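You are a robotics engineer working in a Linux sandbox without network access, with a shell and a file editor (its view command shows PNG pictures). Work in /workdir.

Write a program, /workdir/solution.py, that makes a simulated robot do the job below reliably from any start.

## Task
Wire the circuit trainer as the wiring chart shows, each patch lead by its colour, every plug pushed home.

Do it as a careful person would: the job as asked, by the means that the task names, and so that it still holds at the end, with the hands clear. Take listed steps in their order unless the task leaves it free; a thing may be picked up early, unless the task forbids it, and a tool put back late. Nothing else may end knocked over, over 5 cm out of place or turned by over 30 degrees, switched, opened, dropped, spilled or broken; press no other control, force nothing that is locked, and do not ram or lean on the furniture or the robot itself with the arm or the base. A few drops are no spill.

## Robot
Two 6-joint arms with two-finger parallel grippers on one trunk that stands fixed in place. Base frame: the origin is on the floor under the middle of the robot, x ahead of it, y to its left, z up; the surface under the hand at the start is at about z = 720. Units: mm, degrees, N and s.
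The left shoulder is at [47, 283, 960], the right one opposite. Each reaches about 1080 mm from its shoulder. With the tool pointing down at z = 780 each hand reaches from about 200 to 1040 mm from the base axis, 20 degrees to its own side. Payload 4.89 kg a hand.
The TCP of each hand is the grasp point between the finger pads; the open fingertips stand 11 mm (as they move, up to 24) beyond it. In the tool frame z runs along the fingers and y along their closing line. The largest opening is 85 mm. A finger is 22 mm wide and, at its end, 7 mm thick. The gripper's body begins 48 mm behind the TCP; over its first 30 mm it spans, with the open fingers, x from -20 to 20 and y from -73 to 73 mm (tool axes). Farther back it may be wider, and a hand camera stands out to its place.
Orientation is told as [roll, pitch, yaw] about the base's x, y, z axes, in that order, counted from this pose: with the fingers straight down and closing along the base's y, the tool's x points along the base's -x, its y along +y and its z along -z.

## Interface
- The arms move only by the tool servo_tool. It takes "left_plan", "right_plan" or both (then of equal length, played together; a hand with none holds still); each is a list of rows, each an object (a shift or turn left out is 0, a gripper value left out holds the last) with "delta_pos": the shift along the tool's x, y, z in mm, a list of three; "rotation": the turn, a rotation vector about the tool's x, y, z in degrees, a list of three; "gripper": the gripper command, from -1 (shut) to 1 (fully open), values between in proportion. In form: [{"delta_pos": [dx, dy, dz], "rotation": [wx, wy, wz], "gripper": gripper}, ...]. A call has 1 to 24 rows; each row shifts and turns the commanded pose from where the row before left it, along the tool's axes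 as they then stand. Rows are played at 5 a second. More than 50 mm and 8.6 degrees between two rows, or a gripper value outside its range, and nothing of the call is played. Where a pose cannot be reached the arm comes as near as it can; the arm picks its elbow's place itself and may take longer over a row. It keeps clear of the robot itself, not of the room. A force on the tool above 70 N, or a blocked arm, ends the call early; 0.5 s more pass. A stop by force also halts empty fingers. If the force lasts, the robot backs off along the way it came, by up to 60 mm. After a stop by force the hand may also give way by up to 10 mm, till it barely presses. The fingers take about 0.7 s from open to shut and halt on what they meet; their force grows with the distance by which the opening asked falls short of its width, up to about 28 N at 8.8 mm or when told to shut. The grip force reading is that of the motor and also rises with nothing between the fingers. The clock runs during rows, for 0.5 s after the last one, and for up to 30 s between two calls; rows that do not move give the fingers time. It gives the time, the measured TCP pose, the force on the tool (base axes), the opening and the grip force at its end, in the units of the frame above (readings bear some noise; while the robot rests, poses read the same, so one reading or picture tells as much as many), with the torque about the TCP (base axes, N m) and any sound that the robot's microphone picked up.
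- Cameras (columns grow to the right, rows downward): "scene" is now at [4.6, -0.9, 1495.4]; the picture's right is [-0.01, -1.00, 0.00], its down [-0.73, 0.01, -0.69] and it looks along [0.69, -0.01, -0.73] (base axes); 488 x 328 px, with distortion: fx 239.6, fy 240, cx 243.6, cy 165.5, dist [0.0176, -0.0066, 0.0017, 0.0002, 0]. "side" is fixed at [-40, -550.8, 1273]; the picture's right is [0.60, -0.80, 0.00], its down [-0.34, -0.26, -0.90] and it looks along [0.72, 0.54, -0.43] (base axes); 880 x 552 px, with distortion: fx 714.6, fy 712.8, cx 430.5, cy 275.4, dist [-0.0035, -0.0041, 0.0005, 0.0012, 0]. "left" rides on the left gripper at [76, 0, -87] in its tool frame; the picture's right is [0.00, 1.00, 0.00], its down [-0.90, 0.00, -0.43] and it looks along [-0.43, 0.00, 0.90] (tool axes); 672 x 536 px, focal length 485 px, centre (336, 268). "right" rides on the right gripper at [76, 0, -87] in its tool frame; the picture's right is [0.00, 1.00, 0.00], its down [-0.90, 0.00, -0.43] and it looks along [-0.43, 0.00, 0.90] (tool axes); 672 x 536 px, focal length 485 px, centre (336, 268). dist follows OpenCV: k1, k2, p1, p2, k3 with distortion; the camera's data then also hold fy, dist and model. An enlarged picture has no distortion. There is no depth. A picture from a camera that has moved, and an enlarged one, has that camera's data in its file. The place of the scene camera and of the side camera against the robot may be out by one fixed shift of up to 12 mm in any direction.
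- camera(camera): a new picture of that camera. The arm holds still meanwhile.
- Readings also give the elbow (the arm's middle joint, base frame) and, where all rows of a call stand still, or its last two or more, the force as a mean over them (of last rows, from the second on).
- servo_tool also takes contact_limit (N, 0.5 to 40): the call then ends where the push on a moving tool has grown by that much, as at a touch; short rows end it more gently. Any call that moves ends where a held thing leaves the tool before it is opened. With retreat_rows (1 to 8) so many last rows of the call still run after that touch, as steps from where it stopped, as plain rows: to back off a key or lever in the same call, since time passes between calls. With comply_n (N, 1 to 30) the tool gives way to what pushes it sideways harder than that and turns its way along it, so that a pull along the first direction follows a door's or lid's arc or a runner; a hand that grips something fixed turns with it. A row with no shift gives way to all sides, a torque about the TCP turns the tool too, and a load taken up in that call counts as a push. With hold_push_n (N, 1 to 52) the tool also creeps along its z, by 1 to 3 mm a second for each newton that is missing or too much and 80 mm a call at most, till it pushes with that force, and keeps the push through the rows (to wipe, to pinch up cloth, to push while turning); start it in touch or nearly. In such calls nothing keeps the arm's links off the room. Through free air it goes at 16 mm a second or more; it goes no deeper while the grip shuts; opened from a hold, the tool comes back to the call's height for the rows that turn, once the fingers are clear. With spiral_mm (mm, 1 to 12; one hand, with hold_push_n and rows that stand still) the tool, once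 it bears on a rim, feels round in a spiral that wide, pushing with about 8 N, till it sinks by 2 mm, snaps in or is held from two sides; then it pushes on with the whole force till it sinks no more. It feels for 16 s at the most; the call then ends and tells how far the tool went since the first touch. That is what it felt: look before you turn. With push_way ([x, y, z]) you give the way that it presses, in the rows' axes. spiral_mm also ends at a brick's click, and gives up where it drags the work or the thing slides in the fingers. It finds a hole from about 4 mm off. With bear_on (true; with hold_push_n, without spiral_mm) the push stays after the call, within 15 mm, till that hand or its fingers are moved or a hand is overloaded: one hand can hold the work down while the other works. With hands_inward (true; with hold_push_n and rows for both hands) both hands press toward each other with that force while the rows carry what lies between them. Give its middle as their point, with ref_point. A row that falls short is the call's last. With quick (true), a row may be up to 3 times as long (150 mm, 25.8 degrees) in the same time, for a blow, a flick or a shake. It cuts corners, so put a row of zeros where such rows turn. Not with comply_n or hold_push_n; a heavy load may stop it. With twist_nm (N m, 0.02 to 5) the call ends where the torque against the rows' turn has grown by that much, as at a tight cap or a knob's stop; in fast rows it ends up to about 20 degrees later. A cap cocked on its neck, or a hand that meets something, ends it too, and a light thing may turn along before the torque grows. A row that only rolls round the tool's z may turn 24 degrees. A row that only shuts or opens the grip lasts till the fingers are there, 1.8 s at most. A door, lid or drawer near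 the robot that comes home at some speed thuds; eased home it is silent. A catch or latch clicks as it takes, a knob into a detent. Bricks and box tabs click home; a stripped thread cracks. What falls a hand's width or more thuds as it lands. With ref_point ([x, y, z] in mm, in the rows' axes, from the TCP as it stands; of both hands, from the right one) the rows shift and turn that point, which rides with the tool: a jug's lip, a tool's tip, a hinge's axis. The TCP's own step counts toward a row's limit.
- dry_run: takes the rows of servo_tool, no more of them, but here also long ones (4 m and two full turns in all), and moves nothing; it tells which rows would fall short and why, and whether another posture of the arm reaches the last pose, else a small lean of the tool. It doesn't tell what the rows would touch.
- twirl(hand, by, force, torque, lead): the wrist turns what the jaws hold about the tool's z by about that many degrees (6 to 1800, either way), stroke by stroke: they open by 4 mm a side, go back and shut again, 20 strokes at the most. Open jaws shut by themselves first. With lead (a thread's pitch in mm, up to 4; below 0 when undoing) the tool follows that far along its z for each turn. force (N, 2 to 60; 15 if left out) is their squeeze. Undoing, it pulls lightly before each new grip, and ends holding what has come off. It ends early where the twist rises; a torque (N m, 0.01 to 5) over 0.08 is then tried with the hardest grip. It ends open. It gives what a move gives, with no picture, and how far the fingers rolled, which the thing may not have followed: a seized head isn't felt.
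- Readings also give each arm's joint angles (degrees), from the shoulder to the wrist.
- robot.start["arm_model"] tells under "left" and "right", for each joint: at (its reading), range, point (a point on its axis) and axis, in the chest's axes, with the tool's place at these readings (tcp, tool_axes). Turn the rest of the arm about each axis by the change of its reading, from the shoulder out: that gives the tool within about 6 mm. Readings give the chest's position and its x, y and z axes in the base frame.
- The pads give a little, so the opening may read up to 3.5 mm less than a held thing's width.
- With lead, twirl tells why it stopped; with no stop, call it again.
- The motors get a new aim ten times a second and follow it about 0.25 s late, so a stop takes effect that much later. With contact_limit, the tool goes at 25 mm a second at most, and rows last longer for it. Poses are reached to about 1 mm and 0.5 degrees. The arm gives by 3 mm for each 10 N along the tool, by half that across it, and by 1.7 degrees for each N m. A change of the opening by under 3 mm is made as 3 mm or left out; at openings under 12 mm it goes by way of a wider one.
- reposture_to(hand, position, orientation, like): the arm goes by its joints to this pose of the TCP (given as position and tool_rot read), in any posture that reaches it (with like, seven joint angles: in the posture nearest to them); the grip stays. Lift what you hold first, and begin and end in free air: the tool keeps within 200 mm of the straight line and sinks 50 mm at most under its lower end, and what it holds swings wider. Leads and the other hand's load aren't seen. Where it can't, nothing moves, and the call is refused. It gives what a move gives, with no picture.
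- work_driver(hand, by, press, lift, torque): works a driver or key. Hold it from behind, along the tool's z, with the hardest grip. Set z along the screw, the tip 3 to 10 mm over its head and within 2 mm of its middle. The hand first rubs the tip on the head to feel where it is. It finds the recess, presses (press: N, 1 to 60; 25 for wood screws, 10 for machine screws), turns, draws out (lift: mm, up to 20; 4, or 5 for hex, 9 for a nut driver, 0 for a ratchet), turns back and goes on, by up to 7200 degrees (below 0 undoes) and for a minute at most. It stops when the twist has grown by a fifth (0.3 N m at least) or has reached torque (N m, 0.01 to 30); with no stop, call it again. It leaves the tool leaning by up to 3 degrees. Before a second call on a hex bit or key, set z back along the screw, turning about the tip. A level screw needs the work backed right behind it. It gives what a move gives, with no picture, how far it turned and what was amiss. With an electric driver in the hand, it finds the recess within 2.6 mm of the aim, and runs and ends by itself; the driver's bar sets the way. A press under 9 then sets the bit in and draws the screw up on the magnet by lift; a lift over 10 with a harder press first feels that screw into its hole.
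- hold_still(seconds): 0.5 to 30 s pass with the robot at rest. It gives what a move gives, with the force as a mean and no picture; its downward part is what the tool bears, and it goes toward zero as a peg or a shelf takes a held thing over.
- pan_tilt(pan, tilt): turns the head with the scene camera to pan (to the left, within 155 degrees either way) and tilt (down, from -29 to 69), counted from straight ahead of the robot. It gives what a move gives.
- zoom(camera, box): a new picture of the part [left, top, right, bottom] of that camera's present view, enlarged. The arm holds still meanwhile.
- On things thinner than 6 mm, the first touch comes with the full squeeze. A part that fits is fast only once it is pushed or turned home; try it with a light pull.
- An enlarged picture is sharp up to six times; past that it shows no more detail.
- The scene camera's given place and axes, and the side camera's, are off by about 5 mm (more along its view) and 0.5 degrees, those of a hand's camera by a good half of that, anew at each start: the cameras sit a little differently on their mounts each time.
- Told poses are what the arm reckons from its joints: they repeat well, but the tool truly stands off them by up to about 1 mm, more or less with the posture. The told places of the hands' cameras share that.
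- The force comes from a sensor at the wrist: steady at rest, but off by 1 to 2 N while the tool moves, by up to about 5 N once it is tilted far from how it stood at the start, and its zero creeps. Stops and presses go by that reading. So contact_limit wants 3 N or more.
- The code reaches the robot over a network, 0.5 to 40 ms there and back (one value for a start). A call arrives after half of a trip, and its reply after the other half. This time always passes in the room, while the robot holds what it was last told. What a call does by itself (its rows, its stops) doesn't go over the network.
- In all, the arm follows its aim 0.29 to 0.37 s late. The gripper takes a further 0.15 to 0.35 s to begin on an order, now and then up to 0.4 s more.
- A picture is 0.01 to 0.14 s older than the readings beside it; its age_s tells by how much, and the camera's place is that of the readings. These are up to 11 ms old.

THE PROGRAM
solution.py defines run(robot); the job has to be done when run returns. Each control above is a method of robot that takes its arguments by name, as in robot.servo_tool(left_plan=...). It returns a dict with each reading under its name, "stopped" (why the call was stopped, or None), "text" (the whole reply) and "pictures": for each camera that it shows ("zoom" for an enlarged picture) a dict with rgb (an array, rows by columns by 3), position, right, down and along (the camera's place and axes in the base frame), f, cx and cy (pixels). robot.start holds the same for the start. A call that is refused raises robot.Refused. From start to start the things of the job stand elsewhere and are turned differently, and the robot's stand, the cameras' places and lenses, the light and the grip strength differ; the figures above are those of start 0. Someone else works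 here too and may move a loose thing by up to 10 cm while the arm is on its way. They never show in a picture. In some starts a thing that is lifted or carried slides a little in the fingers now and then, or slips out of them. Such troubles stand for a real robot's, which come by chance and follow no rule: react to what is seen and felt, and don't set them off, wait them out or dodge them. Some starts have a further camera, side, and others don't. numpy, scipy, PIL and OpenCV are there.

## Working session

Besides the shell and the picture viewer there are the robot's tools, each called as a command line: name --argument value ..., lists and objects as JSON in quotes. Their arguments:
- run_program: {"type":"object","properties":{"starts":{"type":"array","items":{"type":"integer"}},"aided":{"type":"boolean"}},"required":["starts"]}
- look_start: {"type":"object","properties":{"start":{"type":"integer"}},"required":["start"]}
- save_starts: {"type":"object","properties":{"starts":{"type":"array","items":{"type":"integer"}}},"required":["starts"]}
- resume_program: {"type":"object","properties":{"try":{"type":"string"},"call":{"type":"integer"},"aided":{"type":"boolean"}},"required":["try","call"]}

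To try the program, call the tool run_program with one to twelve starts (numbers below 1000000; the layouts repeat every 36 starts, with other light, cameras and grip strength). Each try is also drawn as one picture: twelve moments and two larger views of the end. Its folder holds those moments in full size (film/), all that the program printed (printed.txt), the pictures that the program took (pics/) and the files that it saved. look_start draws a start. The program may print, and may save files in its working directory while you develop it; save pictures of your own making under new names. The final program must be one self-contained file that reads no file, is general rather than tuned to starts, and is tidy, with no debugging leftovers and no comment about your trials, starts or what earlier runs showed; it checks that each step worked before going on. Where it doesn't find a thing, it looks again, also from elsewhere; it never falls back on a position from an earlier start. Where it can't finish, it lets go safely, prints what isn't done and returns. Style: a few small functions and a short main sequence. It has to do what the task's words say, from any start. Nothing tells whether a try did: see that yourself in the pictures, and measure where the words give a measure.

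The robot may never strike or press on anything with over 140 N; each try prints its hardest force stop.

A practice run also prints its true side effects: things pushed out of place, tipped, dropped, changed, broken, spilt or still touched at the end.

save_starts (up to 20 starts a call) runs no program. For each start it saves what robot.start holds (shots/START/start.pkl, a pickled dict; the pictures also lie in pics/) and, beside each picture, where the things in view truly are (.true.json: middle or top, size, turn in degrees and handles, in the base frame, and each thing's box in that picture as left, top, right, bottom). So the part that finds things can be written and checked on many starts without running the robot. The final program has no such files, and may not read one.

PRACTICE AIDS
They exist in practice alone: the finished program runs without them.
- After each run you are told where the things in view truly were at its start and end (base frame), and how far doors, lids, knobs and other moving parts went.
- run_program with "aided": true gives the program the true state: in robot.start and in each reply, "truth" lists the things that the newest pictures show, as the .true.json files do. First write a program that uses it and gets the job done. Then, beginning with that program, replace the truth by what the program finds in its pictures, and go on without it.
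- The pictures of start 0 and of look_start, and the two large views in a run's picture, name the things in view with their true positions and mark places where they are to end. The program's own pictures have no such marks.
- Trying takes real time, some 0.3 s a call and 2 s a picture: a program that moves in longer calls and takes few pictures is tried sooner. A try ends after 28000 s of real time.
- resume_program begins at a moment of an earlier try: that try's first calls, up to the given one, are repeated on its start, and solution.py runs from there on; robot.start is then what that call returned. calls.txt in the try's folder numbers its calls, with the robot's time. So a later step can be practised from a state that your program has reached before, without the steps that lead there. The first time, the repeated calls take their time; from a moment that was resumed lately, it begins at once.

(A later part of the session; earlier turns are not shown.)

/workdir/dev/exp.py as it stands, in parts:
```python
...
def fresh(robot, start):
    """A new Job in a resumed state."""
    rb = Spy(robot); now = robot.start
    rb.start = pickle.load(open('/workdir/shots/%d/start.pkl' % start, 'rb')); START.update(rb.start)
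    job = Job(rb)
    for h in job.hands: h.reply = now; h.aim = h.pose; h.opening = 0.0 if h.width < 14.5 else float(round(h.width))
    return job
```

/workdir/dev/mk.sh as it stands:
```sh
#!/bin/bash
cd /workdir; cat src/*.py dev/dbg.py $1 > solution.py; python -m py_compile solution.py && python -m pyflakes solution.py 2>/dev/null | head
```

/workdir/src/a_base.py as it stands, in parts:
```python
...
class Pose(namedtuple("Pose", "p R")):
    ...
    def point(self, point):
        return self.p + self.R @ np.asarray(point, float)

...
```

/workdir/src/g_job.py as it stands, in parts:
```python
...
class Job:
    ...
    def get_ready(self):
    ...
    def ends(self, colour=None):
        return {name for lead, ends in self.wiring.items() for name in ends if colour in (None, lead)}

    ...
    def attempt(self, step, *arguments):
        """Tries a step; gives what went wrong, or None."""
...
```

```bash
cd /workdir && cat src/d_plug.py
```

```text
# ---------------------------------------------------------------- finding plugs and cords

class Plug(namedtuple("Plug", "centre pin boot score")):
    """The middle of a plug's body, the directions of its pin and boot, and how well the pictures showed it."""

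    @property
    def tip(self):
        return self.centre + (PLUG_HALF + PIN_LENGTH) * self.pin

    @property
    def spine(self):
        return self.centre + np.outer(np.linspace(-11, 11, 6), self.pin)

    @property
    def boot_line(self):
        return self.centre + BOOT_AT * self.pin + np.outer(np.arange(PLUG_RADIUS, BOOT_END + 1, 2), self.boot)

    @property
    def surface(self):
        rims = [self.centre + end * self.pin + PLUG_RADIUS * around(self.pin, 10) for end in (-PLUG_HALF, 0, PLUG_HALF)]
        return np.concatenate(rims + [[self.tip]])

    def within(self, pose):
        return Plug(pose.local(self.centre[None])[0], self.pin @ pose.R, self.boot @ pose.R, self.score)

    def out_of(self, pose):
        return Plug(pose.point(self.centre), pose.R @ self.pin, pose.R @ self.boot, self.score)


def tint(view, colour):
    """A picture that is high where a lead's colour is."""
    if ("tint", colour) not in view.maps:
        r, g, b = np.moveaxis(cv2.GaussianBlur(view.rgb, (0, 0), 0.7) / view.white.astype(np.float32), -1, 0)
        level = np.maximum(np.maximum(r, g), b) + 12
        view.maps["tint", colour] = {
            "red": lambda: np.minimum(r - 2 * g + b, r - g) / level / 0.6,
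            "blue": lambda: (b - np.maximum(r, g)) / level / 0.42,
            "yellow": lambda: np.minimum(2 * g - r - b, r - b - np.maximum(g - r, 0) * 3) / level / 0.5,
            "black": lambda: -np.log(level - 6) / 0.9}[colour]()
    return view.maps["tint", colour]


def likeness(view, colour, scale):
    """0 to 1: how surely each pixel belongs to a lead of that colour."""
    if ("likeness", colour) not in view.maps:
        amount = tint(view, colour)
        if colour == "black":
            disc = cv2.getStructuringElement(cv2.MORPH_ELLIPSE, (int(30 * scale) | 1,) * 2)
            darker = amount - cv2.morphologyEx(cv2.blur(amount, (3, 3)), cv2.MORPH_OPEN, disc)
            r, g, b = np.moveaxis(cv2.GaussianBlur(view.rgb, (0, 0), 1.0) / view.white.astype(np.float32), -1, 0)
            coloured = np.abs(r - b) / (np.maximum(r, b) + 15)
            amount = darker * np.clip((0.42 - coloured) / 0.2, 0, 1)
        view.maps["likeness", colour] = np.clip((amount - 0.3) / 0.35, 0, 1).astype(np.float32)
    return view.maps["likeness", colour]


def free_depth(view, room):
    """How deep each pixel sees before it meets the kit: 0 on the fingers, below 0 on the trainer's devices."""
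    if "depth" not in view.maps:
        height, width = view.rgb.shape[:2]
        rows, columns = np.arange(0.5, height, 2), np.arange(0.5, width, 2)
        pixels = grid(rows, columns)[:, ::-1]
        rays = np.c_[(pixels - view.centre) / view.f, np.ones(len(pixels))] @ view.camera.R.T
        depth = np.full(len(pixels), 2000.0, np.float32)
        for frame, boxes in ((room.kit, BOARD_BOXES), (room.panel, TRAINER_BOXES)):
            origin, inverse = frame.local(view.camera.p[None])[0], (1 / (frame.R.T @ rays.T + 1e-9)).astype(np.float32)
            for box in boxes:
                a, b = (box - origin).astype(np.float32)[:, :, None] * inverse
                enter, leave = np.minimum(a, b).max(0), np.maximum(a, b).min(0)
                depth = np.where((0 < enter) & (enter < np.minimum(leave, np.abs(depth))), -enter if box[1, 2] > 0 else enter, depth)
        depth = cv2.resize(depth.reshape(len(rows), -1), (width, height), interpolation=cv2.INTER_NEAREST)
        for box, _ in hand_boxes(view.opening)[:4] + hand_boxes(view.opening)[5:9]:
            corners = view.project(view.tool.world(grid(*(box + [[-1.5], [1.5]]).T)))
            cv2.fillConvexPoly(depth, cv2.convexHull(np.clip(corners, -5000, 5000).astype(np.int32)), 0)
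        view.maps["depth"] = depth
    return view.maps["depth"]


def visible(view, room, points, plain=True):
    """Which points nothing hides; if plain, only those that are not seen against a device."""
    depth = view.sample(free_depth(view, room), points, order=0)
    return (depth if plain else np.abs(depth)) > view.f / view.scale(points) - 1.5


def outline(view, centre, axis):
    """Points on the outline of a plug's body as this camera sees it, and the outward direction at each."""
    sight = centre - view.camera.p
    depth = square_to(sight, axis)
    across, lean = np.cross(axis, depth), PLUG_RADIUS / max(sight @ depth, 2 * PLUG_RADIUS)
    points, outward = [], []
    for sign in (1, -1):
        rim = sign * across * np.sqrt(1 - lean ** 2) - depth * lean
        along = np.linspace(1.5 - PLUG_HALF, PLUG_HALF - 1.5, 14)[:, None]
        points.append(centre + along * axis + PLUG_RADIUS * rim)
        outward.append(np.tile(rim, (14, 1)))
        end = centre + sign * PLUG_HALF * axis
        shows = (end - view.camera.p) @ axis * sign < 0
        angle = np.radians(np.linspace(-60, 60, 9))[:, None]
        rims = np.sin(angle) * across + np.cos(angle) * depth * (1 if shows else -1)
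        points.append(end + PLUG_RADIUS * rims)
        normals = np.cross(np.cross(axis, rims), points[-1] - view.camera.p)
        outward.append(unit(normals) * np.sign(normals @ axis * sign)[:, None])
    return np.concatenate(points), np.concatenate(outward)


def edge_offsets(view, image, points, outward, span):
    """How far out from each point the picture's value falls most steeply, and by how much it falls."""
    step = 0.5 / view.scale(points.mean(0))
    offsets = np.arange(-span - 3 * step, span + 3.5 * step, step)
    profile = view.sample(image, points[:, None] + outward[:, None] * offsets[:, None], np.nan)
    fall, offsets = np.nan_to_num(profile[:, :-6] - profile[:, 6:]), offsets[3:-3]
    best = np.argmax(fall * (1 - 0.5 * (offsets / span) ** 2), 1)
    strength = fall[np.arange(len(best)), best]
    near = np.abs(np.arange(len(offsets)) - best[:, None]) <= 4
    peak = np.maximum(fall - strength[:, None] / 2, 0) * near + 1e-9
    return peak @ offsets / peak.sum(1), strength


def fit_body(views, room, colour, centre, axis, spans=(5, 4, 3, 2, 1.5), stiffness=0.02):
    """Fits the body's outline to the edges in all views; gives the centre, the axis and the share that fits.

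    The stiffness, a number or a matrix over shifts and turns, holds the fit to its first guess.
    """
    moved, stiffness = np.zeros(6), np.dot(stiffness, np.eye(6))
    for span in spans:
        rows, gaps, weights = [], [], []
        for view in views:
            points, outward = outline(view, centre, axis)
            gap, strength = edge_offsets(view, tint(view, colour), points, outward, span)
            seen = visible(view, room, points + 1.5 * outward, False) | visible(view, room, points + 3 * UP, False)
            rows.append(np.c_[outward, np.cross(points - centre, outward) / PLUG_HALF][seen])
            gaps.append(gap[seen])
            weights.append(np.clip(strength[seen] / 0.3, 0, 1))
        rows, gaps, weights, change = np.concatenate(rows), np.concatenate(gaps), np.concatenate(weights), np.zeros(6)
        for tolerance in (span, span / 2, span / 3, span / 4):
            trust = weights / (1 + ((gaps - rows @ change) / tolerance) ** 2) ** 2
            change = np.linalg.solve(rows.T @ (rows * trust[:, None]) + stiffness + 0.04 * span * np.eye(6),
                                     rows.T @ (trust * gaps) - stiffness @ moved)
        centre, axis, moved = centre + change[:3], turn(np.degrees(change[3:] / PLUG_HALF)) @ axis, moved + change
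    return centre, axis, np.sum(weights * (np.abs(gaps - rows @ change) < 0.7)) / max(len(gaps), min(24 * len(views), 70))


def votes(views, room, images, points):
    """The mean of the pictures over the views that see each point, and how many those are."""
    seen = np.array([visible(view, room, points) for view in views])
    values = np.array([view.sample(image, points) for view, image in zip(views, images)])
    return (values * seen).sum(0) / np.maximum(seen.sum(0), 1), seen.sum(0)


def pin_evidence(views, room, centre, axis):
    """How clearly a thin pin stands out beyond the body in that direction."""
    found, line = [], centre + np.outer(PLUG_HALF + np.arange(2, PIN_LENGTH - 1.5), axis)
    for view in views:
        across = unit(np.cross(axis, centre - view.camera.p))
        strip = line[:, None] + np.outer(np.arange(-3.2, 3.3, 0.4), across)
        rgb = np.log(np.stack([view.sample(view.rgb[..., c], strip, 100) for c in range(3)], -1) + 15)
        seen = visible(view, room, line) & ~behind_body(view, centre, axis, line)
        if seen.sum() >= 4:
            profile = np.median(rgb[seen], 0)
            inner = profile[5:12, None]
            found.append(np.minimum(norm(inner - profile[:2]).min(1), norm(inner - profile[-2:]).min(1)).max())
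    return np.mean(np.minimum(found, 0.8)) / 0.8 if found else 0.3


def behind_body(view, centre, axis, points, margin=0.8):
    """Which points fall on the body in this picture, or within a margin of it."""
    rim, outward = outline(view, centre, axis)
    sides = ConvexHull(view.project(rim + margin * outward)).equations
    return (view.project(points) @ sides[:, :2].T + sides[:, 2]).max(-1) < 0


def boot_evidence(views, room, colour, centre, axis):
    """The likeliest direction of the boot if the pin points that way, and how well it shows."""
    ways = around(axis, 48)
    points = centre + BOOT_AT * axis + ways[:, None] * np.arange(8.5, BOOT_END + 1, 1.5)[:, None]
    total, count = 0.0, 0.0
    for view in views:
        seen = visible(view, room, points) & ~behind_body(view, centre, axis, points)
        image = likeness(view, colour, view.scale(centre))
        total, count = total + (view.sample(image, points) * seen).sum(1), count + seen.sum(1)
    score = (total + 1.0) / (count + 3.0) * (room.kit_distance(points[:, -1]) > -0.5)
    score = ndimage.gaussian_filter1d(score, 0.8, mode="wrap")
    return ways[np.argmax(score)], score.max()


def settled(room, centre, axis):
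    """A body's centre and axis, raised at either end as far as its shadow has sunk it into the board or the table."""
    ends = centre + np.outer([-PLUG_HALF, PLUG_HALF], axis)
    sunk = -room.kit_distance(ends + PLUG_RADIUS * square_to(-UP, axis), BOARD_BOXES[:2], [])
    ends += np.outer(np.clip(sunk, 0, 4.5), UP)
    return ends.mean(0), unit(ends[1] - ends[0])


def orient(views, room, colour, centre, axis, score):
    """Tells the pin's end from the top by the pin and by where the boot sits."""
    choices = []
    for pin in (axis, -axis):
        boot, boot_score = boot_evidence(views, room, colour, centre, pin)
        buried = room.kit_distance(centre[None] + (PLUG_HALF + 9) * pin)[0] < -1.5
        evidence = boot_score + pin_evidence(views, room, centre, pin) - 2 * buried + 6 * (pin[2] < -0.9)
        choices.append((evidence, Plug(centre, pin, boot, score)))
    return max(choices, key=lambda choice: choice[0])[1]


def find_plugs(views, room, colour, middle, reach):
    """The plugs of one colour that the views show within reach of a place, best first."""
    span, ways = np.arange(-reach, reach, 3.5), unit(grid(*[np.arange(-3, 4)] * 2, np.arange(4)))
    ways = np.unique(ways[norm(ways) > 0].round(3), axis=0)
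    points = grid(middle[0] + span, middle[1] + span, room.kit.p[2] + np.arange(-46.5, 63, 3.5))
    cores = []
    for view in views:
        scale = view.scale(middle)
        disc = cv2.getStructuringElement(cv2.MORPH_ELLIPSE, (int(6 * scale) | 1,) * 2)
        cores.append(cv2.erode(cv2.GaussianBlur(likeness(view, colour, scale), (0, 0), 1.2 * scale), disc))
    points = points[np.sum([view.sample(core, points, order=0) > 0.3 for view, core in zip(views, cores)], 0) >= 2]
    points = points[room.distance(points) > 3.5]
    vote, count = votes(views, room, cores, points)
    vote *= np.minimum(count, 3) / 3
    points, vote = points[vote > 0.25], vote[vote > 0.25]
    fits = []
    for _ in range(14):
        if not len(vote) or vote.max() < 0.25:
            break
        seed = points[np.argmax(vote)]
        vote[norm(points - seed) < 11] = 0
        centres = seed + ways[:, None] * np.arange(-12, 13, 3)[:, None]
        lines = centres[:, :, None] + ways[:, None, None] * np.linspace(-13, 13, 7)[:, None]
        filled = (votes(views, room, cores, lines)[0] * (room.kit_distance(lines.reshape(-1, 3)) > 3).reshape(lines.shape[:-1])).mean(2)
        way, shift = np.unravel_index(np.argmax(filled), filled.shape)
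        centre, axis, share = fit_body(views, room, colour, centres[way, shift], ways[way])
        body = Plug(centre, axis, None, 0).spine
        vote[cKDTree(body).query(points)[0] < 9 * (share > 0.5)] = 0
        if room.distance(body).min() > 3:
            fits.append(Plug(centre, axis, None, share * np.sqrt(votes(views, room, cores, body)[0].mean())))
    plugs = []
    for fit in sorted(fits, key=lambda fit: -fit.score):
        if fit.score > 0.15 and all(cKDTree(plug.spine).query(fit.spine)[0].min() > 9 for plug in plugs):
            plugs.append(orient(views, room, colour, *settled(room, fit.centre, fit.pin), fit.score))
    return plugs


def printed_places(views, room):
    """For each lead's colour, the places in the panel's frame where the bare panel looks like it."""
    face, places = grid(np.arange(-90, 90), np.arange(-160, 160), [0]), {}
    for colour in COLOURS:
        images = [likeness(view, colour, view.scale(room.kit.p)) for view in views]
        places[colour] = cKDTree(face[votes(views, room, images, room.panel.world(face))[0] > 0.25])
    return places


def lead_points(views, room, middle, reach, height, without=(), step=2.5):
    """For each colour, the points round a place that the views agree belong to its lead, leaving out some plugs."""
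    span = np.arange(-reach, reach, step)
    points = grid(middle[0] + span, middle[1] + span, np.arange(TABLE_Z + 1.5, middle[2] + height, step))
    masks = []
    for view in views:
        scale = view.scale(middle)
        disc = cv2.getStructuringElement(cv2.MORPH_ELLIPSE, (int(0.6 * step * scale) | 1,) * 2)
        masks.append(sum(cv2.dilate((likeness(view, colour, scale) > 0.5).astype(np.uint8), disc) << bit
                         for bit, colour in enumerate(COLOURS)))
    points = points[np.sum([view.sample(mask, points, order=0) > 0 for view, mask in zip(views, masks)], 0) >= 3]
    points = points[(room.kit_distance(points) > 1) & (room.chart_distance(points) > 6)]
    hits, misses = np.zeros((len(COLOURS), len(points))), np.zeros(len(points))
    for view, mask in zip(views, masks):
        seen, found = visible(view, room, points), view.sample(mask, points, order=0)
        for plug in without:
            seen &= ~covered(view, plug, points)
        rays = points - view.camera.p
        behind = room.panel.local(view.camera.p + rays * (room.kit.p[2] - view.camera.p[2]) / rays[:, 2:])
        for bit, colour in enumerate(COLOURS):
            hits[bit] += seen & (found >> bit & 1 > 0) & (room.prints[colour].query(behind, distance_upper_bound=3)[0] > 2.5)
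        misses += seen & (found == 0)
    return {colour: points[(count >= 3) & (misses == 0)] for colour, count in zip(COLOURS, hits)}


def covered(view, plug, points):
    """Which points fall on a plug's body or boot in this picture."""
    boot = cKDTree(view.project(plug.boot_line)).query(view.project(points))[0] < 4.5 * view.scale(plug.centre)
    return boot | behind_body(view, plug.centre, plug.pin, points, 2.0)


def cord_pieces(points):
    """Places on a cord and its direction at each, as rows of six, from the points that belong to its lead."""
    tree, pieces, left = cKDTree(points), [], np.ones(len(points), bool)
    while left.any():
        seed = points[np.argmax(left)]
        left[tree.query_ball_point(seed, 8)] = False
        middle = points[tree.query_ball_point(seed, 6)].mean(0)
        near = points[tree.query_ball_point(middle, 11)]
        if len(near) > 10:
            spread, axes = np.linalg.eigh(np.cov(near.T))
            if spread[0] < 4 and spread[2] > max(20, 2.5 * spread[1]):
                pieces.append(np.r_[(middle + near.mean(0)) / 2, axes[:, 2]])
    return np.reshape(pieces, (-1, 6))


def standing_plug(views, room, colour, terminal):
    """How well a lead's colour fills the space over a socket, and the plug that fits best there."""
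    centre = room.socket(terminal) + PLUG_HALF * UP
    images = [likeness(view, colour, view.scale(centre)) for view in views]
    filled, count = votes(views, room, images, centre + np.outer(np.arange(0, 15, 2), UP))
    fits = [fit_body(views, room, colour, centre + lift * UP, -UP, (3, 2, 1.5, 1), 0.3) for lift in (0, 5, 10)]
    centre, pin, share = max(fits, key=lambda fit: fit[2])
    return filled.mean() if count.mean() > 1.5 else np.nan, Plug(centre, pin, None, share)
```

```bash
cd /workdir && cat src/e_plan.py
```

```text
# ---------------------------------------------------------------- planning

# The slack of a grasp is the length of cord between the fingers and the plug.
Grasp = namedtuple("Grasp", "cost pose opening slack")

# Angles between the fingers and the pin at which a plug can be stood up, each with its cost.
# Above 0 the pin leans towards the camera.
LEANS = {0: 0.0, 15: 0.0, 30: 0.0, 45: 0.5, 60: 2.0, -15: 1.0, -60: 4.0, -75: 4.0}
AZIMUTHS = np.arange(0.0, 360.0, 15.0)
DICE = np.random.default_rng(0)


def turning(a, b):
    """The angle between two sets of axes."""
    return np.degrees(np.arccos(np.clip((np.sum(a * b, axis=(-2, -1)) - 1) / 2, -1, 1)))


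def pinches(point, axis, leans, shifts, bites, rolls=AZIMUTHS):
    """Poses that pinch a rod from above, with a corner of the pads so far along it and so far past it; and their leans."""
    roll, lean, shift, bite = grid(rolls, leans, shifts, bites).T[..., None]
    closing = turn(roll * axis) @ unit(np.cross(axis, [1e-3, 0, 1]))
    beside, sign, sin, cos = np.cross(closing, axis), np.where(lean < 0, -1, 1), np.sin(np.radians(lean)), np.cos(np.radians(lean))
    axes = np.stack([sin * axis + cos * beside, closing, cos * axis - sin * beside], -1)
    corner = point + shift * axis - sign * bite * beside
    from_above = axes[:, 2, 2] < -0.35
    return Pose(corner + sign * PAD_HALF * axes[..., 0] - PAD_END * axes[..., 2], axes).pick(from_above), lean[from_above, 0]


def hold(poses, line):
    """How many of a line's points are well between the pads."""
    x, _, z = np.moveaxis(poses.local(line), -1, 0)
    return np.clip(np.minimum(PAD_HALF - np.abs(x), PAD_END - z) / 3, 0, 1).sum(1)


def tangle(poses, opening, leads):
    """The cost of the leads that lie between or under the fingers, or in the rest of the hand's way."""
    fingers = np.array([[-PAD_HALF - 1, -opening / 2 - 7, PAD_END - 36], [PAD_HALF + 1, opening / 2 + 7, PAD_END]])
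    near = leads[norm(leads - poses.p.mean(0)) < 70]
    pinched = (box_distance(poses.local(near), fingers) < 0).sum(1)
    brushed = (hand_distance(poses, opening, leads[::6]) < 1).sum(1)
    return 1.5 * np.sqrt(pinched) + 0.8 * np.sqrt(brushed)


def rate(hand, room, poses, costs, openings, spared, gap, leads, slack=0.0):
    """The best of these poses, as grasps, that keep clear of the kit and stay that far from the spared points."""
    grasps = []
    for extra, opening in enumerate(openings):
        tips = grid([-PAD_HALF, PAD_HALF], np.outer([-1, 1], [5, opening / 2 + 7]).ravel(), [PAD_END])
        index = np.flatnonzero(np.isfinite(costs))
        index = index[room.distance(poses.pick(index).world(tips)).min(1) > 0.6]
        for width in (opening, opening - 9):
            index = index[hand_distance(poses.pick(index), width, spared).min(1) > gap]
        index = index[hand.arm.solve(poses.pick(index))[1] > 5]
        index = index[np.argsort(costs[index])[:700]]
        clear = room.clearance(hand.arm, poses.pick(index), hand_points(opening))
        index, clear = index[clear > 0.6], clear[clear > 0.6]
        if len(index):
            total = costs[index] + extra + np.maximum(1.2 - clear, 0) + tangle(poses.pick(index), opening, leads)
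            grasps += [Grasp(cost, poses.pick(i), opening, slack) for cost, i in zip(total, index)]
    return grasps


def alike(a, b, angle):
    return norm(a.pose.p - b.pose.p) < 22 and turning(a.pose.R, b.pose.R) < angle


def distinct(grasps, count=20):
    """The cheapest grasps, no two alike."""
    chosen = []
    for grasp in sorted(grasps, key=lambda grasp: grasp.cost):
        if len(chosen) < count and not any(alike(grasp, other, 10) for other in chosen):
            chosen.append(grasp)
    return chosen


def body_pinches(plug, axis, leans):
    poses, lean = pinches(plug.centre, axis, leans, np.arange(-26, 5, 2), (4.2, 4.9, 5.6, 8, 11))
    held = hold(poses, plug.centre + np.outer(np.arange(0.5 - PLUG_HALF, PLUG_HALF), plug.pin))
    return poses, lean, np.where(held > 4, 14 / np.maximum(held, 4), np.inf)


def seating_grasps(hand, room, plug, leads):
    """Grasps in which a plug can be stood in a socket."""
    poses, lean, costs = body_pinches(plug, plug.pin, list(LEANS))
    lowest = ((poses.world([[-PAD_HALF, 0, PAD_END], [PAD_HALF, 0, PAD_END]]) - plug.centre) @ plug.pin).max(1)
    hides_pin = np.maximum(poses.R[:, :, 0] @ plug.boot - 0.3, 0)
    costs = np.where(lowest < 10, costs + [LEANS[a] for a in lean] + 3 * hides_pin, np.inf)
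    return distinct(rate(hand, room, poses, costs, (22.0, 17.0), plug.boot_line, 3.8, leads))


def underside(room, plug):
    """The side on which to lay a plug: as it lies but not on its boot, or turned over if its cord holds the pin up."""
    flank, level = np.cross(plug.pin, plug.boot), square_to(-UP, plug.pin)
    upper_flank = flank if flank[2] > 0 else -flank
    if plug.pin[2] > 0.3 and room.kit_distance(plug.tip[None])[0] > 8:
        return upper_flank
    return level if level @ plug.boot < 0 else -upper_flank


def cord_pinches(room, place, way):
    """Poses that pinch a cord, and their costs. One that lies flat needs both fingertips close to the ground."""
    if room.lies_flat(place):
        rolls = np.add.outer([0, 180], np.arange(-12, 13, 3)).ravel()
        poses = stack([pinches(room.ground(place), axis, (90,), (-11,), (-1.3, -2.5, -3.7), rolls)[0]
                       for axis in (square_to(way, UP), square_to(-way, UP))])
        return poses, 3 + 20 * np.abs(poses.R[:, 2, 1])
    poses = stack([pinches(place, axis, (90, 65, -65, 40, -40), (-11, -4), (2.5, 4, 7, 12))[0] for axis in (way, -way)])
    held = hold(poses, place + np.outer(np.arange(-8, 9, 2), way))
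    shallow = 0.15 * np.maximum(poses.local(place[None])[:, 0, 2] - PAD_END + 10, 0)
    return poses, np.where(held > 2, 14 / np.maximum(held, 2) + shallow, np.inf)


def moving_grasps(hand, room, plug, cord, leads):
    """Grasps on a plug's body or on its cord in which it can be laid down elsewhere."""
    grasps, below = [], underside(room, plug)

    def awkwardness(poses):
        return 0.12 * np.maximum(between(poses.R[..., 2], below) - max(50, between(-UP, below) - 60), 0)

    for axis in (plug.pin, -plug.pin):
        poses, _, costs = body_pinches(plug, axis, [0, 30, 45, 60, 75, 90, -30, -60, -75])
        costs += awkwardness(poses) + 6 * np.maximum(-poses.R[:, :, 2] @ plug.boot - 0.6, 0)
        grasps += rate(hand, room, poses, costs, (22.0, 17.0), plug.boot_line, 3.8, leads)
    pieces = np.r_[[np.r_[plug.boot_line[-1] + 3 * plug.boot, plug.boot]], cord_pieces(cord)]
    gaps = norm(pieces[:, None, :3] - pieces[:, :3])
    slacks = 10 + dijkstra(gaps * np.clip(gaps / 20, 1, 2), indices=0)
    for slack, piece in sorted(zip(slacks, pieces.tolist())):
        if slack > 220 or slack > 60 and len(grasps) > 600:
            break
        place, way = np.reshape(piece, (2, 3))
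        if np.any(norm(cord - place - 3 * way) < 4.5):
            poses, costs = cord_pinches(room, place, way)
            others = leads[cKDTree(place + np.outer(np.arange(-8, 9, 2), way)).query(leads)[0] > 7.5]
            grasps += rate(hand, room, poses, costs + 1 + 0.04 * slack + awkwardness(poses), (15.0,), plug.surface, 1.5, others, slack)
    return distinct(grasps, 30)


def upright(held, socket, height, azimuths):
    """Tool poses that hold a plug upright with its tip that high over a socket."""
    axes = spin(azimuths) @ TOOL_DOWN @ swing(held.pin, UP)
    return Pose(socket + height * UP - axes @ held.tip, axes)


def hovers(hand, room, held, axes, terminal, leads, wanted):
    """Poses over a terminal from which a held plug can be set in, its cord clear of the wanted terminals; best first."""
    socket = room.socket(terminal)
    poses = upright(held, socket, -PIN_LENGTH, AZIMUTHS)
    stages = stack([poses, poses.shifted(50 * UP), poses.back(35)])
    gap = room.clearance(hand.arm, stages, hand_points(22.0)).reshape(3, -1).min(0)
    margin = hand.arm.solve(stages)[1].reshape(3, -1).min(0)
    costs = 0.3 * np.maximum(10 - gap, 0) + 0.15 * np.maximum(15 - margin, 0) + 0.004 * turning(poses.R, axes)
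    boots = poses.R @ held.boot
    cords = socket + boots[:, None] * np.arange(20.0, 101, 10)[:, None]
    for other in wanted - {terminal}:
        costs += 4 * np.exp(-(norm(cords - room.socket(other)).min(1) / 22) ** 2)
    costs += 1.5 * (room.distance(cords[:, :3] + 10 * UP).min(1) < 2) + 0.6 * (boots @ room.kit.R[:, 0] + 1)
    costs += tangle(poses, 22.0, leads)
    return [(costs[i], poses.pick(i).shifted((PIN_LENGTH + 45) * UP)) for i in np.argsort(costs) if gap[i] > 4]


def easy_to_take(hand, room, spot, pins):
    """For a plug that lies at a spot in each of these directions, the share of nearby directions that let the hand come from its tail."""
    along = square_to(pins, UP)
    axes = np.stack([unit(along + 1.2 * UP), np.cross(along, UP), unit(1.2 * along - UP)], -1)
    poses = Pose(spot + 15 * UP - 25 * axes[..., 2], axes)
    free = np.minimum(room.clearance(hand.arm, poses, hand_points(22.0)), room.clearance(hand.arm, poses.back(50), hand_points(22.0)))
    return ndimage.uniform_filter1d((free > 3) * 1.0, 5, mode="wrap")


def resting_poses(hand, room, held, below, anchor, reach, leads, chance):
    """Poses that lay a held plug on the open part of the board, with its cord drawn out from its other end; best first."""
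    spots = room.kit.world(grid(np.arange(-165, 0, 20), np.arange(-330, 331, 30), [BOARD_Z + PLUG_RADIUS]))
    spare = reach - norm(spots - anchor)
    costs = 0.1 * np.maximum(75 - room.kit_distance(spots, BOARD_BOXES[2:]), 0) + np.maximum(0.03 * spare, -0.1 * spare)
    costs += 0.1 * np.maximum(45 - cKDTree(leads).query(spots)[0], 0) + 0.01 * norm(spots - hand.aim.p)
    costs += 0.03 * np.maximum(-120 - room.kit.local(spots)[:, 0], 0) + chance * DICE.random(len(costs))
    options = []
    for index, tilt in product(np.argsort(costs)[:6], (58, 40)):
        axes = spin(AZIMUTHS) @ TOOL_DOWN @ swing(UP, below, tilt).T
        lowest = (hand.probes @ axes[0, 2]).min()
        places = spots[index] - axes @ held.centre
        places[:, 2] = room.kit.p[2] + BOARD_Z + 1.5 - lowest
        poses = Pose(places, axes)
        gap = np.minimum(room.clearance(hand.arm, poses, hand.probes), room.clearance(hand.arm, poses.back(35), hand.probes))
        drop = (held.surface @ axes[0, 2]).min() - lowest
        total = costs[index] + 0.2 * drop + 0.15 * between(axes[0] @ below, -UP) + 0.01 * turning(axes, hand.aim.R)
        total -= 8 * easy_to_take(hand, room, spots[index], axes @ held.pin) + 1.5 * axes @ held.boot @ unit(anchor - spots[index])
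        total += chance * DICE.random(len(total))
        options += [(total[i], poses.pick(i)) for i in np.flatnonzero(gap > 1)]
    return [pose for _, pose in sorted(options, key=lambda option: option[0])]
```

```bash
cd /workdir && cat src/f_work.py
```

```text
# ---------------------------------------------------------------- handling one plug

# Where a pin is tried round a socket's middle: in the plane of the pads, in which its place is less sure, and across.
PECKS = sorted(((along + 0.7 + (across != 0), across) for across in (0, 1.4, -1.4) for along in range(-8, 9, 2)),
               key=lambda peck: np.hypot((peck[0] - 0.8) / 2.2, peck[1]))


def look_again(hand, room, colour, plug, stiffness, slides=(0,)):
    """A plug's pose as one enlarged picture shows it; it may have slid along itself by about so much."""
    view, best = hand.close_up(plug.centre + 7 * plug.pin, 80), None
    for slide in slides:
        centre, pin, share = fit_body([view], room, colour, plug.centre + slide * plug.pin, plug.pin, (5, 4, 3, 2, 1.5, 1), stiffness)
        if best is None or share > best.score + 0.15:
            best = Plug(centre, pin, square_to(plug.boot, pin), share)
        if best.score > 0.45:
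            break
    return best


def find_in_hand(hand, room, colour, held):
    """Where a held plug now sits. It may slide along itself, but it stays flat between the pads."""
    closing = np.array([0.0, 1.0, 0.0])
    held = held._replace(centre=held.centre * (1 - closing), pin=square_to(held.pin, closing))
    ways = np.kron(np.eye(2), hand.pose.R @ np.c_[np.cross(closing, held.pin), closing, held.pin])
    stiffness = ways @ np.diag([0.8, 0.3, 0.02, 1.0, 0.8, 0.1]) @ ways.T
    seen = look_again(hand, room, colour, held.out_of(hand.pose), stiffness, (0, 6, -6, 13))
    return seen.within(hand.pose) if seen.score > 0.35 else held


def twist(hand, room, plug):
    """Turns a held plug about its axis to either side and back, as far as the hand has room."""
    for sense in (1, -1):
        turns = turn(np.outer(np.arange(0, 65, 8), sense * plug.pin))
        path = Pose(plug.centre + turns @ (hand.aim.p - plug.centre), turns @ hand.aim.R)
        free = np.flatnonzero(np.cumprod(room.clearance(hand.arm, path, hand_points(13.0)) > 2))
        if len(free) > 1:
            hand.follow(path.pick(np.r_[free[1:], free[::-1]]))


def pull_out(hand, room, plug):
    """Draws a standing plug out of its hole, too gently to lift the kit; tells whether it sat so tight that it had to be twisted."""
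    unloaded, start, pull, tight = hand.force, hand.pose, 0.0, False
    for _ in range(14):
        if pull > 7:
            tight = True
            twist(hand, room, plug)
        hand.move(hand.aim.shifted(np.clip(((hand.force - unloaded) @ plug.pin - 16) / 3.3, -5, 0) * plug.pin))
        pull = (hand.force - unloaded) @ plug.pin
        if (start.p - hand.pose.p) @ plug.pin > PIN_LENGTH:
            break
    if pull > 5 or not hand.holds:
        hand.grip(22.0)
        raise Trouble("the plug still sits tight")
    return tight


def close_in(hand, pose, on_ground):
    """Brings the open fingers to a grasp; for a cord on the ground they go on till they touch, and stay in touch as they shut."""
    ready, end = pose.back(10), pose.shifted(-10 * on_ground * UP)
    if hand.follow(stack([stretch(hand.aim, ready, 10), stretch(ready, pose, 2), stretch(pose, end, 1.5)]), contact_limit=6):
        if (pose.p - hand.pose.p) @ pose.R[:, 2] > 3.5:
            raise Trouble("the fingers met something on their way to the plug")
        hand.move(hand.pose.shifted((-0.3 - hand.opening / 2 * abs(pose.R[2, 1]) if on_ground else 0.5) * UP))


def take(hand, room, colour, plug, grasp):
    """Grips and lifts a plug; gives its pose in the tool's frame, with no score if it may have turned in the fingers."""
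    hand.grip(grasp.opening)
    hand.go(hand.way(room, [grasp.pose.back(50)], room.kit.p[2] + CARRY_HEIGHT))
    pose = grasp.pose
    if not grasp.slack:
        seen = look_again(hand, room, colour, plug, 0.5)
        if seen.score < 0.15:
            raise Trouble("the plug is not where it was seen")
        if seen.score > 0.4:
            change = swing(plug.pin, seen.pin)
            pose, plug = Pose(seen.centre + change @ (pose.p - plug.centre), change @ pose.R), seen
            pose = pose.shifted(UP * np.clip(0.8 - room.clearance(hand.arm, stack([pose]), hand.probes)[0], 0, 2))
    close_in(hand, pose, grasp.slack > 0 and room.lies_flat(pose.point([0, 0, PAD_END])))
    hand.grip(0.0)
    if not (0.6 < hand.width < 8 if grasp.slack else 11.5 < hand.width < 14.2):
        hand.grip(grasp.opening)
        raise Trouble("the fingers did not close on the plug")
    held, top = plug.within(hand.pose), hand.aim.p[2] + 35
    hand.load = held.surface
    if plug.pin[2] < -0.9 and not grasp.slack and pull_out(hand, room, plug):
        held = held._replace(score=0.0)
    hand.carefully(hand.aim.shifted((top - hand.aim.p[2]) * UP), 7)
    return held


def let_go(hand, opening):
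    hand.grip(opening)
    hand.carefully(hand.aim.back(35), 10)


def unhook(hand, room, anchor):
    """Frees a cord that has caught on the trainer's devices, by drawing it up from behind them."""
    middle = room.panel.local(np.array([anchor, hand.aim.p]))[:, 1].mean()
    places = room.panel.world([[x, middle, z] for x in (105, 70, 35) for z in (170, 130)])
    reaching = swing(hand.aim.R[:, 2], unit([1, 0, -1.2])) @ hand.aim.R
    hand.tow(hand.way(room, [Pose(place, axes) for place in places for axes in (reaching, hand.aim.R, TOOL_DOWN)]), 8)
    spread = norm((hand.aim.p - anchor)[:2])
    hand.rise(room, anchor[2] + np.sqrt(max((CORD_LENGTH - 30) ** 2 - spread ** 2, 0)), 4)


def carry(hand, room, poses, above, anchor):
    """Carries what is held to the first of these poses that the hand has a clear way to, without dragging the trainer."""
    try:
        hand.tow(hand.way(room, poses, above), 4.5)
    except Trouble:
        if not hand.holds:
            raise
        unhook(hand, room, anchor)
        hand.tow(hand.way(room, poses), 8)


def lay_down(hand, room, poses, slack, anchor):
    """Lays what the hand holds down at one of these poses."""
    carry(hand, room, [pose.shifted(25 * UP) for pose in poses[:30]], room.kit.p[2] + max(90, 40 + slack), anchor)
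    hand.move(hand.aim.shifted(-25 * UP), step=3, contact_limit=5)
    let_go(hand, 28.0)
    hand.carefully(hand.aim.shifted(50 * UP), 10)


def set_in(hand, room, held, terminal):
    """Lowers a held plug's pin into a socket; where it lands beside the hole, it is tried again close by."""
    touch = Pose(room.socket(terminal) - hand.aim.R @ held.tip, hand.aim.R)
    ways, height = np.array([np.cross(touch.R[:, 1], UP), touch.R[:, 1]]), 6.0
    hand.go(stretch(hand.aim, touch.shifted(height * UP), 8), contact_limit=GUARD)
    for peck in PECKS:
        over = touch.shifted(peck @ ways + height * UP)
        hand.go(stack([over]))
        hand.follow(stack([over, stretch(over, over.shifted(-22 * UP), 1.0)]), contact_limit=5)
        if hand.pose.p[2] < touch.p[2] - 2:
            hand.move(hand.aim.shifted(-14 * UP), step=1.2, contact_limit=16)
        depth = touch.p[2] - hand.pose.p[2]
        if depth > 5.5:
            return
        height = 4 + max(-depth, 0)
        hand.move(hand.aim.shifted((height + depth) * UP))
    hand.move(hand.aim.shifted(30 * UP), step=10)
    raise Trouble("the pin did not find socket " + terminal)


def fingertips_over(hand, room, poses, costs, height):
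    """Shuts the fingers above all cords and brings them that high over the cheapest pose in reach; gives that pose."""
    hand.rise(room, room.kit.p[2] + CARRY_HEIGHT)
    hand.grip(0.0)
    goals = [poses.pick(index).shifted(height * UP) for index in np.argsort(costs) if np.isfinite(costs[index])]
    path = hand.way(room, goals, poses.p[0, 2] + height)
    hand.go(path, contact_limit=GUARD)
    return path.pick(-1).shifted(-height * UP)


def press_home(hand, room, terminal, leads):
    """Presses a plug down with the shut fingertips, ever harder, until it is home; gives how far it still stands out.

    The hand gives way to any push from the side, which would jam the pin.
    """
    top = room.socket(terminal) + (2 * PLUG_HALF + PAD_END - 0.3) * UP
    poses = Pose(np.tile(top, (len(AZIMUTHS), 1)), spin(AZIMUTHS) @ TOOL_DOWN)
    home = fingertips_over(hand, room, poses, 0.02 * turning(poses.R, hand.aim.R) + tangle(poses, 0.0, leads), 24)
    unloaded = hand.force
    hand.move(home.shifted(-6 * UP), step=3, rest=1)
    for _ in range(10):
        push, aside, proud = (hand.force - unloaded)[2], (hand.force - unloaded) * (1 - UP), hand.pose.p[2] - top[2]
        at_bottom = proud < 0.2 and push > 18 or proud < 1.4 and (push > 30 or "snap" in hand.reply["text"])
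        if at_bottom or push > 45 and norm(aside) < 3 or proud < -3:
            break
        hand.move(hand.aim.shifted(0.2 * aside - np.clip((50 - push) / 3.3, 0, 3) * UP), step=2.5, rest=1)
    if hand.move(home.shifted(45 * UP), step=15):
        hand.move(home.shifted(45 * UP), step=15)
    return proud


def sweep_aside(hand, room, terminal, cord, leads, chance):
    """Pushes a cord that lies over a socket aside with the shut fingertips."""
    socket, axes = room.socket(terminal), spin(AZIMUTHS) @ TOOL_DOWN
    ways, offset = axes[:, :, 0], cord.mean(0) - socket
    starts = Pose(socket + (PAD_END + 1.3) * UP - 20 * ways, axes)
    gaps = [room.clearance(hand.arm, starts.shifted(length * ways), hand_points(13.0)) for length in (0, 15, 30, 45)]
    costs = tangle(starts, 0.0, leads) - 0.5 * ways @ offset + chance * DICE.random(len(ways))
    start = fingertips_over(hand, room, starts, np.where(np.min(gaps, 0) > 0.5, costs, np.inf), 55)
    hand.move(start, step=4, contact_limit=4)
    hand.move(hand.aim.shifted(45 * start.R[:, 0]), step=4, contact_limit=5)
    hand.carefully(hand.aim.shifted(70 * UP), 10)
```

```bash
cd /workdir && cat src/g_job.py
```

```text
# ---------------------------------------------------------------- the job

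# A plan without a terminal only moves its plug into the open. The anchor is the lead's other end.
Plan = namedtuple("Plan", "cost hand plug grasp terminal anchor")

# Where to look for plugs, in the kit's frame.
REGIONS = [(60, 290), (60, -290), (-120, 260), (-120, -260), (-80, 0), (130, 110), (130, -110),
           (200, 340), (200, -340), (20, 480), (20, -480), (-280, 0)]


def merged(leads, but=None):
    return np.concatenate([np.zeros((1, 3))] + [points for colour, points in leads.items() if colour != but])


class Job:
    """The state of the work: what is wired, where loose plugs were last seen and what has been tried."""

    def __init__(self, robot):
        self.robot, self.hands = robot, [Hand(robot, side) for side in SIDE]
        self.hand, self.room, self.wiring, self.on_panel, self.home = self.hands[0], None, {}, {}, set()
        self.last_seen, self.failed = {}, []
        self.moves, self.lost, self.sweeps, self.presses = Counter(), Counter(), Counter(), Counter()

    def get_ready(self):
        for hand in self.hands:
            hand.move(hand.rest)
        self.room = find_room(self.robot)
        for hand in self.hands:
            self.switch_to(hand)
            calibrate(hand, self.room)
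        self.wiring = read_chart(self.hand, self.room)
        self.check_panel()

    def switch_to(self, hand):
        if hand is not self.hand:
            self.hand.park(self.room)
        self.hand, self.room.kit = hand, hand.kit or self.room.kit

    def hand_for(self, name):
        """The hand to work at a terminal: the one at work, unless that would stretch its arm too far."""
        over = stack([Pose(self.room.socket(name) + CARRY_HEIGHT * UP, TOOL_DOWN)])
        self.switch_to(max(self.hands, key=lambda hand: (min(hand.arm.solve(over)[1][0], 8), hand is self.hand)))
        return self.hand

    def ends(self, colour=None):
        return {name for lead, ends in self.wiring.items() for name in ends if colour in (None, lead)}

    def wanted(self, colour=None):
        """The terminals that still lack their plug."""
        return self.ends(colour) - self.room.plugged

    def follow_trainer(self, views):
        """Finds where the trainer now stands, since a tug on a cord can slide it."""
        room = self.room
        for reach in ((14, 14, 3), (105, 105, 15)):
            found = [find_panel(view, room.panel, reach) for view in views]
            places = [place_of(sighting[0]) for sighting in found if sighting]
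            if len(places) > 1:
                panel = standing_at(np.median(places, 0), room.kit.p[2])
                if norm(panel.world(SOCKETS) - room.panel.world(SOCKETS)).max() > 0.5:
                    room.slid = Pose(room.kit.local(panel.p[None])[0], room.kit.R.T @ panel.R)
                return
        if not any(seen_sockets(view, room.panel) for view in views):
            raise Trouble("the trainer is not where it was")

    def check_panel(self):
        """Looks at which plugs stand in their sockets, how deep, and at how the cords lie over the panel."""
        room = self.room
        views = self.hand.survey(room, room.panel.point([-5, 0, 0]), 370)
        if len(views) < 3:
            raise Trouble("the panel could not be looked at")
        self.follow_trainer(views)
        room.prints = room.prints or printed_places(views, room)
        self.on_panel = lead_points(views, room, room.panel.point([-50, 0, 0]), 190, 150, step=3.0)
        for colour, name in ((colour, name) for colour in COLOURS for name in self.wiring[colour]):
            filled, plug = standing_plug(views, room, colour, name)
            offset = plug.centre - room.socket(name) - PLUG_HALF * UP
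            if filled < 0.5:
                room.plugged.discard(name)
            elif filled > 0.85 and plug.score > 0.62 and norm(offset[:2]) < 2.5 and offset[2] < PIN_LENGTH - 1.5:
                room.plugged.add(name)
                if offset[2] > 4.5:
                    self.home.discard(name)
        self.home &= room.plugged

    def covering(self, colour, name):
        """The points of other leads that lie over a terminal. On a disc of its own colour a cord only shows at the rim."""
        socket, ink = self.room.socket(name), TERMINAL_INKS[TERMINALS.index(name)]
        return np.concatenate([points[(norm((points - socket)[:, :2]) < 7 + 7 * (lead == ink)) & (points[:, 2] < socket[2] + 45)]
                               for lead, points in self.on_panel.items() if lead != colour])

    def failures(self, plug):
        return [plan for plan in self.failed if norm(plan.plug.centre - plug.centre) < 12]

    def doubt(self, plan):
        """The cost of a plan's likeness to those that failed, of a plug that hardly showed and of a risky grasp."""
        again = [1 + alike(plan.grasp, old.grasp, 181) + 5 * alike(plan.grasp, old.grasp, 25) for old in self.failures(plan.plug)]
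        return sum(again) + 15 * max(0.55 - plan.plug.score, 0) + 1.5 * max(plan.grasp.cost - 7, 0)

    def loose_plugs(self, views, colour, spot):
        """A lead's loose plugs in these views; a faint one no longer counts where taking it has failed."""
        plugs = [plug for plug in find_plugs(views, self.room, colour, spot, 170)
                 if plug.score > min(0.3 + 0.12 * len(self.failures(plug)), 0.5)][:len(self.wanted(colour))]
        if plugs and plugs[0].score > 0.5:
            self.last_seen[colour] = np.mean([plug.centre for plug in plugs], 0)
        return plugs

    def hovers(self, hand, colour, held, axes, terminal):
        return hovers(hand, self.room, held, axes, terminal, merged(self.on_panel, colour), self.wanted())

    def workable(self, plan, colour):
        """Whether the hand has a clear way to the plan's grasp, and on to its terminal."""
        hand, grasp, room, above = plan.hand, plan.grasp, self.room, self.room.kit.p[2] + CARRY_HEIGHT
        probes, held, ready = hand_points(grasp.opening), plan.plug.within(grasp.pose), grasp.pose.back(50)
        closing_in = stretch(ready, grasp.pose, 6)
        path = room.clearance(hand.arm, closing_in, probes).min() > 0.6 and hand.route(room, ready, above=above, probes=probes)
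        if not path:
            return False
        if plan.terminal and not any(hand.route(room, pose, grasp.pose.shifted(35 * UP), above, np.r_[probes, held.surface])
                                     for _, pose in self.hovers(hand, colour, held, grasp.pose.R, plan.terminal)[:3]):
            return False
        self.switch_to(hand)
        return hand.reaches(stack([path, grasp.pose]))

    def seating_plans(self, colour, plug, anchor, leads):
        for hand in self.hands:
            across = 0.01 * max(-SIDE[hand.side] * plug.centre[1], 0) + (hand is not self.hand)
            for grasp, terminal in product(seating_grasps(hand, self.room, plug, leads), self.wanted(colour)):
                far = 0.03 * max(norm(self.room.socket(terminal) - anchor) - 200, 0) * (len(self.wanted(colour)) > 1)
                for cost, _ in self.hovers(hand, colour, plug.within(grasp.pose), grasp.pose.R, terminal)[:1]:
                    yield Plan(grasp.cost + cost + far + across + 6 * self.presses[terminal], hand, plug, grasp, terminal, anchor)

    def best_plan(self, views, colour, plugs):
        """The cheapest way to go on with a lead: setting a plug in, or moving it into the open. None if there is none."""
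        room, plans = self.room, []
        seated = [room.socket(name) for name in self.ends(colour) & room.plugged]
        for plug in plugs:
            others = [other for other in plugs if other is not plug]
            anchor = (seated + [other.centre for other in others] + [plug.centre])[0]
            points = lead_points(views, room, plug.centre, 120, 110, plugs)
            leads = np.concatenate([merged(points)] + [other.surface for other in others])
            plans += self.seating_plans(colour, plug, anchor, leads)
            plans += [Plan(grasp.cost + 8 + 2.5 * self.moves[colour], self.hand, plug, grasp, None, anchor)
                      for grasp in moving_grasps(self.hand, room, plug, points[colour], leads)]
        plans.sort(key=lambda plan: plan.cost + self.doubt(plan))
        return next((plan for plan in plans if self.workable(plan, colour)), None)

    def search(self, colour):
        """Looks for a lead's loose plugs, first where they were last seen, until there is a plan for one."""
        room, spots = self.room, [self.room.kit.point([x, y, BOARD_Z]) for x, y in REGIONS]
        if colour in self.last_seen:
            spots = sorted(spots + [self.last_seen[colour]], key=lambda spot: norm(spot - self.last_seen[colour]))
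        count, viewpoints = (6, DICE.permutation(VIEWPOINTS + FURTHER_VIEWPOINTS)) if self.lost[colour] else (4, VIEWPOINTS)
        for spot in spots:
            self.switch_to(self.hands[int(room.kit.local(spot[None])[0, 1] < 0)])
            views = self.hand.survey(room, spot, 310, count, viewpoints)
            if len(views) < 3:
                continue
            for other in set(COLOURS) - set(self.last_seen) - {colour}:
                self.loose_plugs(views, other, spot)
            plugs = self.loose_plugs(views, colour, spot)
            plan = self.best_plan(views, colour, plugs)
            if plugs and not (plan and plan.plug.score > 0.6 and norm(plan.plug.centre - spot) < 130):
                for plug in [plan.plug] if plan else plugs:
                    views += self.hand.survey(room, plug.centre, 240, 3, FURTHER_VIEWPOINTS)
                middle = np.mean([plug.centre for plug in plugs], 0)
                plan = self.best_plan(views, colour, self.loose_plugs(views, colour, middle))
            if plan:
                return plan, views
        self.lost[colour] += 1
        raise Lost("no loose %s plug could be found and reached" % colour)

    def seat(self, colour, plan, held):
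        """Carries a held plug over its socket, sets it in and lets go."""
        hand, room, above = self.hand, self.room, self.room.kit.p[2] + CARRY_HEIGHT
        poses = [pose for _, pose in self.hovers(hand, colour, held, hand.aim.R, plan.terminal)]
        carry(hand, room, poses, above, plan.anchor)
        set_in(hand, room, find_in_hand(hand, room, colour, held), plan.terminal)
        room.plugged.add(plan.terminal)
        self.moves[colour] = self.presses[plan.terminal] = 0
        let_go(hand, 22.0)

    def move_aside(self, colour, plan, held, views):
        """Lays a held plug in the open, where it is easy to take again."""
        room, slack = self.room, plan.grasp.slack
        below = (underside(room, plan.plug) if slack < 45 else -UP) @ plan.grasp.pose.R
        leads = lead_points(views, room, room.kit.point([-90, 250 * SIDE[views[0].side], BOARD_Z]), 130, 35, step=3.5)
        leads = np.r_[merged(leads, colour), merged(self.on_panel, colour)]
        poses = resting_poses(self.hand, room, held, below, plan.anchor, 210 - slack / 2, leads, 2 * self.moves[colour])
        self.moves[colour] += 1
        lay_down(self.hand, room, poses, slack, plan.anchor)

    def carry_out(self, colour, plan, views):
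        """Takes a plug and seats it; if that is not the plan, or fails, lays it in the open."""
        self.failed.append(plan)
        held = take(self.hand, self.room, colour, plan.plug, plan.grasp)
        other_end = self.home & self.ends(colour)
        self.home -= other_end  # it has to be pressed again if the carrying goes wrong
        try:
            if plan.terminal and held.score:
                self.seat(colour, plan, held)
        finally:
            if self.hand.holds:
                self.move_aside(colour, plan, held, views)
            here = self.hand.pose.point(held.centre)
            drawn = unit(plan.anchor - here) * min(norm(plan.anchor - here), 240)
            self.last_seen[colour] = here + drawn * (plan.terminal in self.room.plugged)
        self.home |= other_end
        self.failed.pop()

    def unpressed(self, colour):
        return self.ends(colour) & self.room.plugged - self.home

    def advance(self, colour):
        """One step with a lead: its sockets are cleared of cords, or a plug is set in and pressed home."""
        room, others = self.room, merged(self.on_panel, colour)
        for name in self.wanted(colour):
            if len(self.covering(colour, name)) > 2 and self.sweeps[name] < 3:
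                self.sweeps[name] += 1
                return sweep_aside(self.hand_for(name), room, name, self.covering(colour, name), others, 2 * (self.sweeps[name] - 1))
        for _ in range(3):
            if not self.unpressed(colour):
                self.carry_out(colour, *self.search(colour))
        for name in self.unpressed(colour):
            self.press(colour, name)

    def press(self, colour, name):
        """Presses a plug home. One that is gone, or has twice refused, counts as loose again."""
        proud = press_home(self.hand_for(name), self.room, name, merged(self.on_panel, colour))
        self.presses[name] = self.presses[name] + 1 if proud >= 2.2 else 0
        if abs(proud) < 2.2:
            return self.home.add(name)
        if proud < 0 or self.presses[name] >= 2:
            self.room.plugged.remove(name)
            self.last_seen[colour], self.sweeps[name] = self.room.socket(name), 0
        raise Trouble("the plug did not go home in socket " + name)

    def get_clear(self):
        """Lowers and lets go of whatever is held, and lifts the hand away."""
        hand, top = self.hand, self.room.kit.p[2] + CARRY_HEIGHT
        if hand.holds:
            way = stretch(hand.aim, hand.aim.shifted(-250 * UP), 5)
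            free = np.cumprod(self.room.clearance(hand.arm, way, hand.probes) > 4) > 0
            if free.any():
                hand.follow(way.pick(free), contact_limit=4)
        hand.grip(22.0 if hand.holds else hand.opening)
        if hand.aim.p[2] < top:
            hand.move(hand.aim.back(35), step=10, contact_limit=GUARD)
        hand.rise(self.room, top)
        hand.get_free(self.room)

    def attempt(self, step, *arguments):
        """Tries a step; gives what went wrong, or None."""
        try:
            step(*arguments)
        except (Trouble, self.robot.Refused) as trouble:
            print("Trying again:", trouble)
            self.get_clear()
            return trouble
        return None

    def wire(self):
        """Works on lead after lead, and comes back to those that are not done."""
        for colour in 3 * self.inner_first():
            for _ in range(7):
                if self.ends(colour) <= self.home:
                    break
                trouble = self.attempt(self.advance, colour)
                self.attempt(self.check_panel)
                if isinstance(trouble, Lost):
                    break

    def firm_up(self):
        """Presses every plug once more, since a tug on its cord may have lifted it."""
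        for colour in COLOURS:
            for name in self.ends(colour) & self.home:
                self.home.remove(name)
                self.attempt(self.press, colour, name)
        self.attempt(self.check_panel)

    def inner_first(self):
        """The leads from the middle of the panel outwards, so that no cord is strung across an empty socket."""
        return sorted(COLOURS, key=lambda colour: sum(abs(SOCKETS[TERMINALS.index(name), 1]) for name in self.wiring[colour]))


def run(robot):
    job = Job(robot)
    try:
        job.get_ready()
    except (Trouble, robot.Refused) as trouble:
        print("Not done, no lead is wired:", trouble)
        return
    job.wire()
    job.firm_up()
    job.wire()
    job.attempt(job.hand.park, job.room)
    missing = sorted(job.ends() - job.home)
    print("Not done, no plug is home in " + ", ".join(missing) if missing else "All leads are wired.")
```

```bash
cd /workdir && cp -r src dev/src_v5 && cat > dev/exp1.py <<'EOF'
def body(robot):
    job = fresh(robot, 72)
    job.get_ready(); job.home |= job.room.plugged
    room = job.room; job.last_seen['yellow'] = room.kit.point([87, -182, -37])
    for k in range(4):
        if job.ends('yellow') <= job.home: break
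        job.attempt(job.advance, 'yellow')
        job.attempt(job.check_panel)
EOF
dev/mk.sh "dev/exp.py dev/exp1.py"; cat dev/lg.sh
```

```text
#!/bin/bash
# condensed log: lg.sh RUNDIR [depth: 2 = hide lines indented by >= 4]
grep -v "^ *[0-9.]* #[0-9]*  \{${2:-4},\}" $1/dbg.txt | sed 's/^ *//; s/\.[0-9] #/ #/' | cut -c1-150
```

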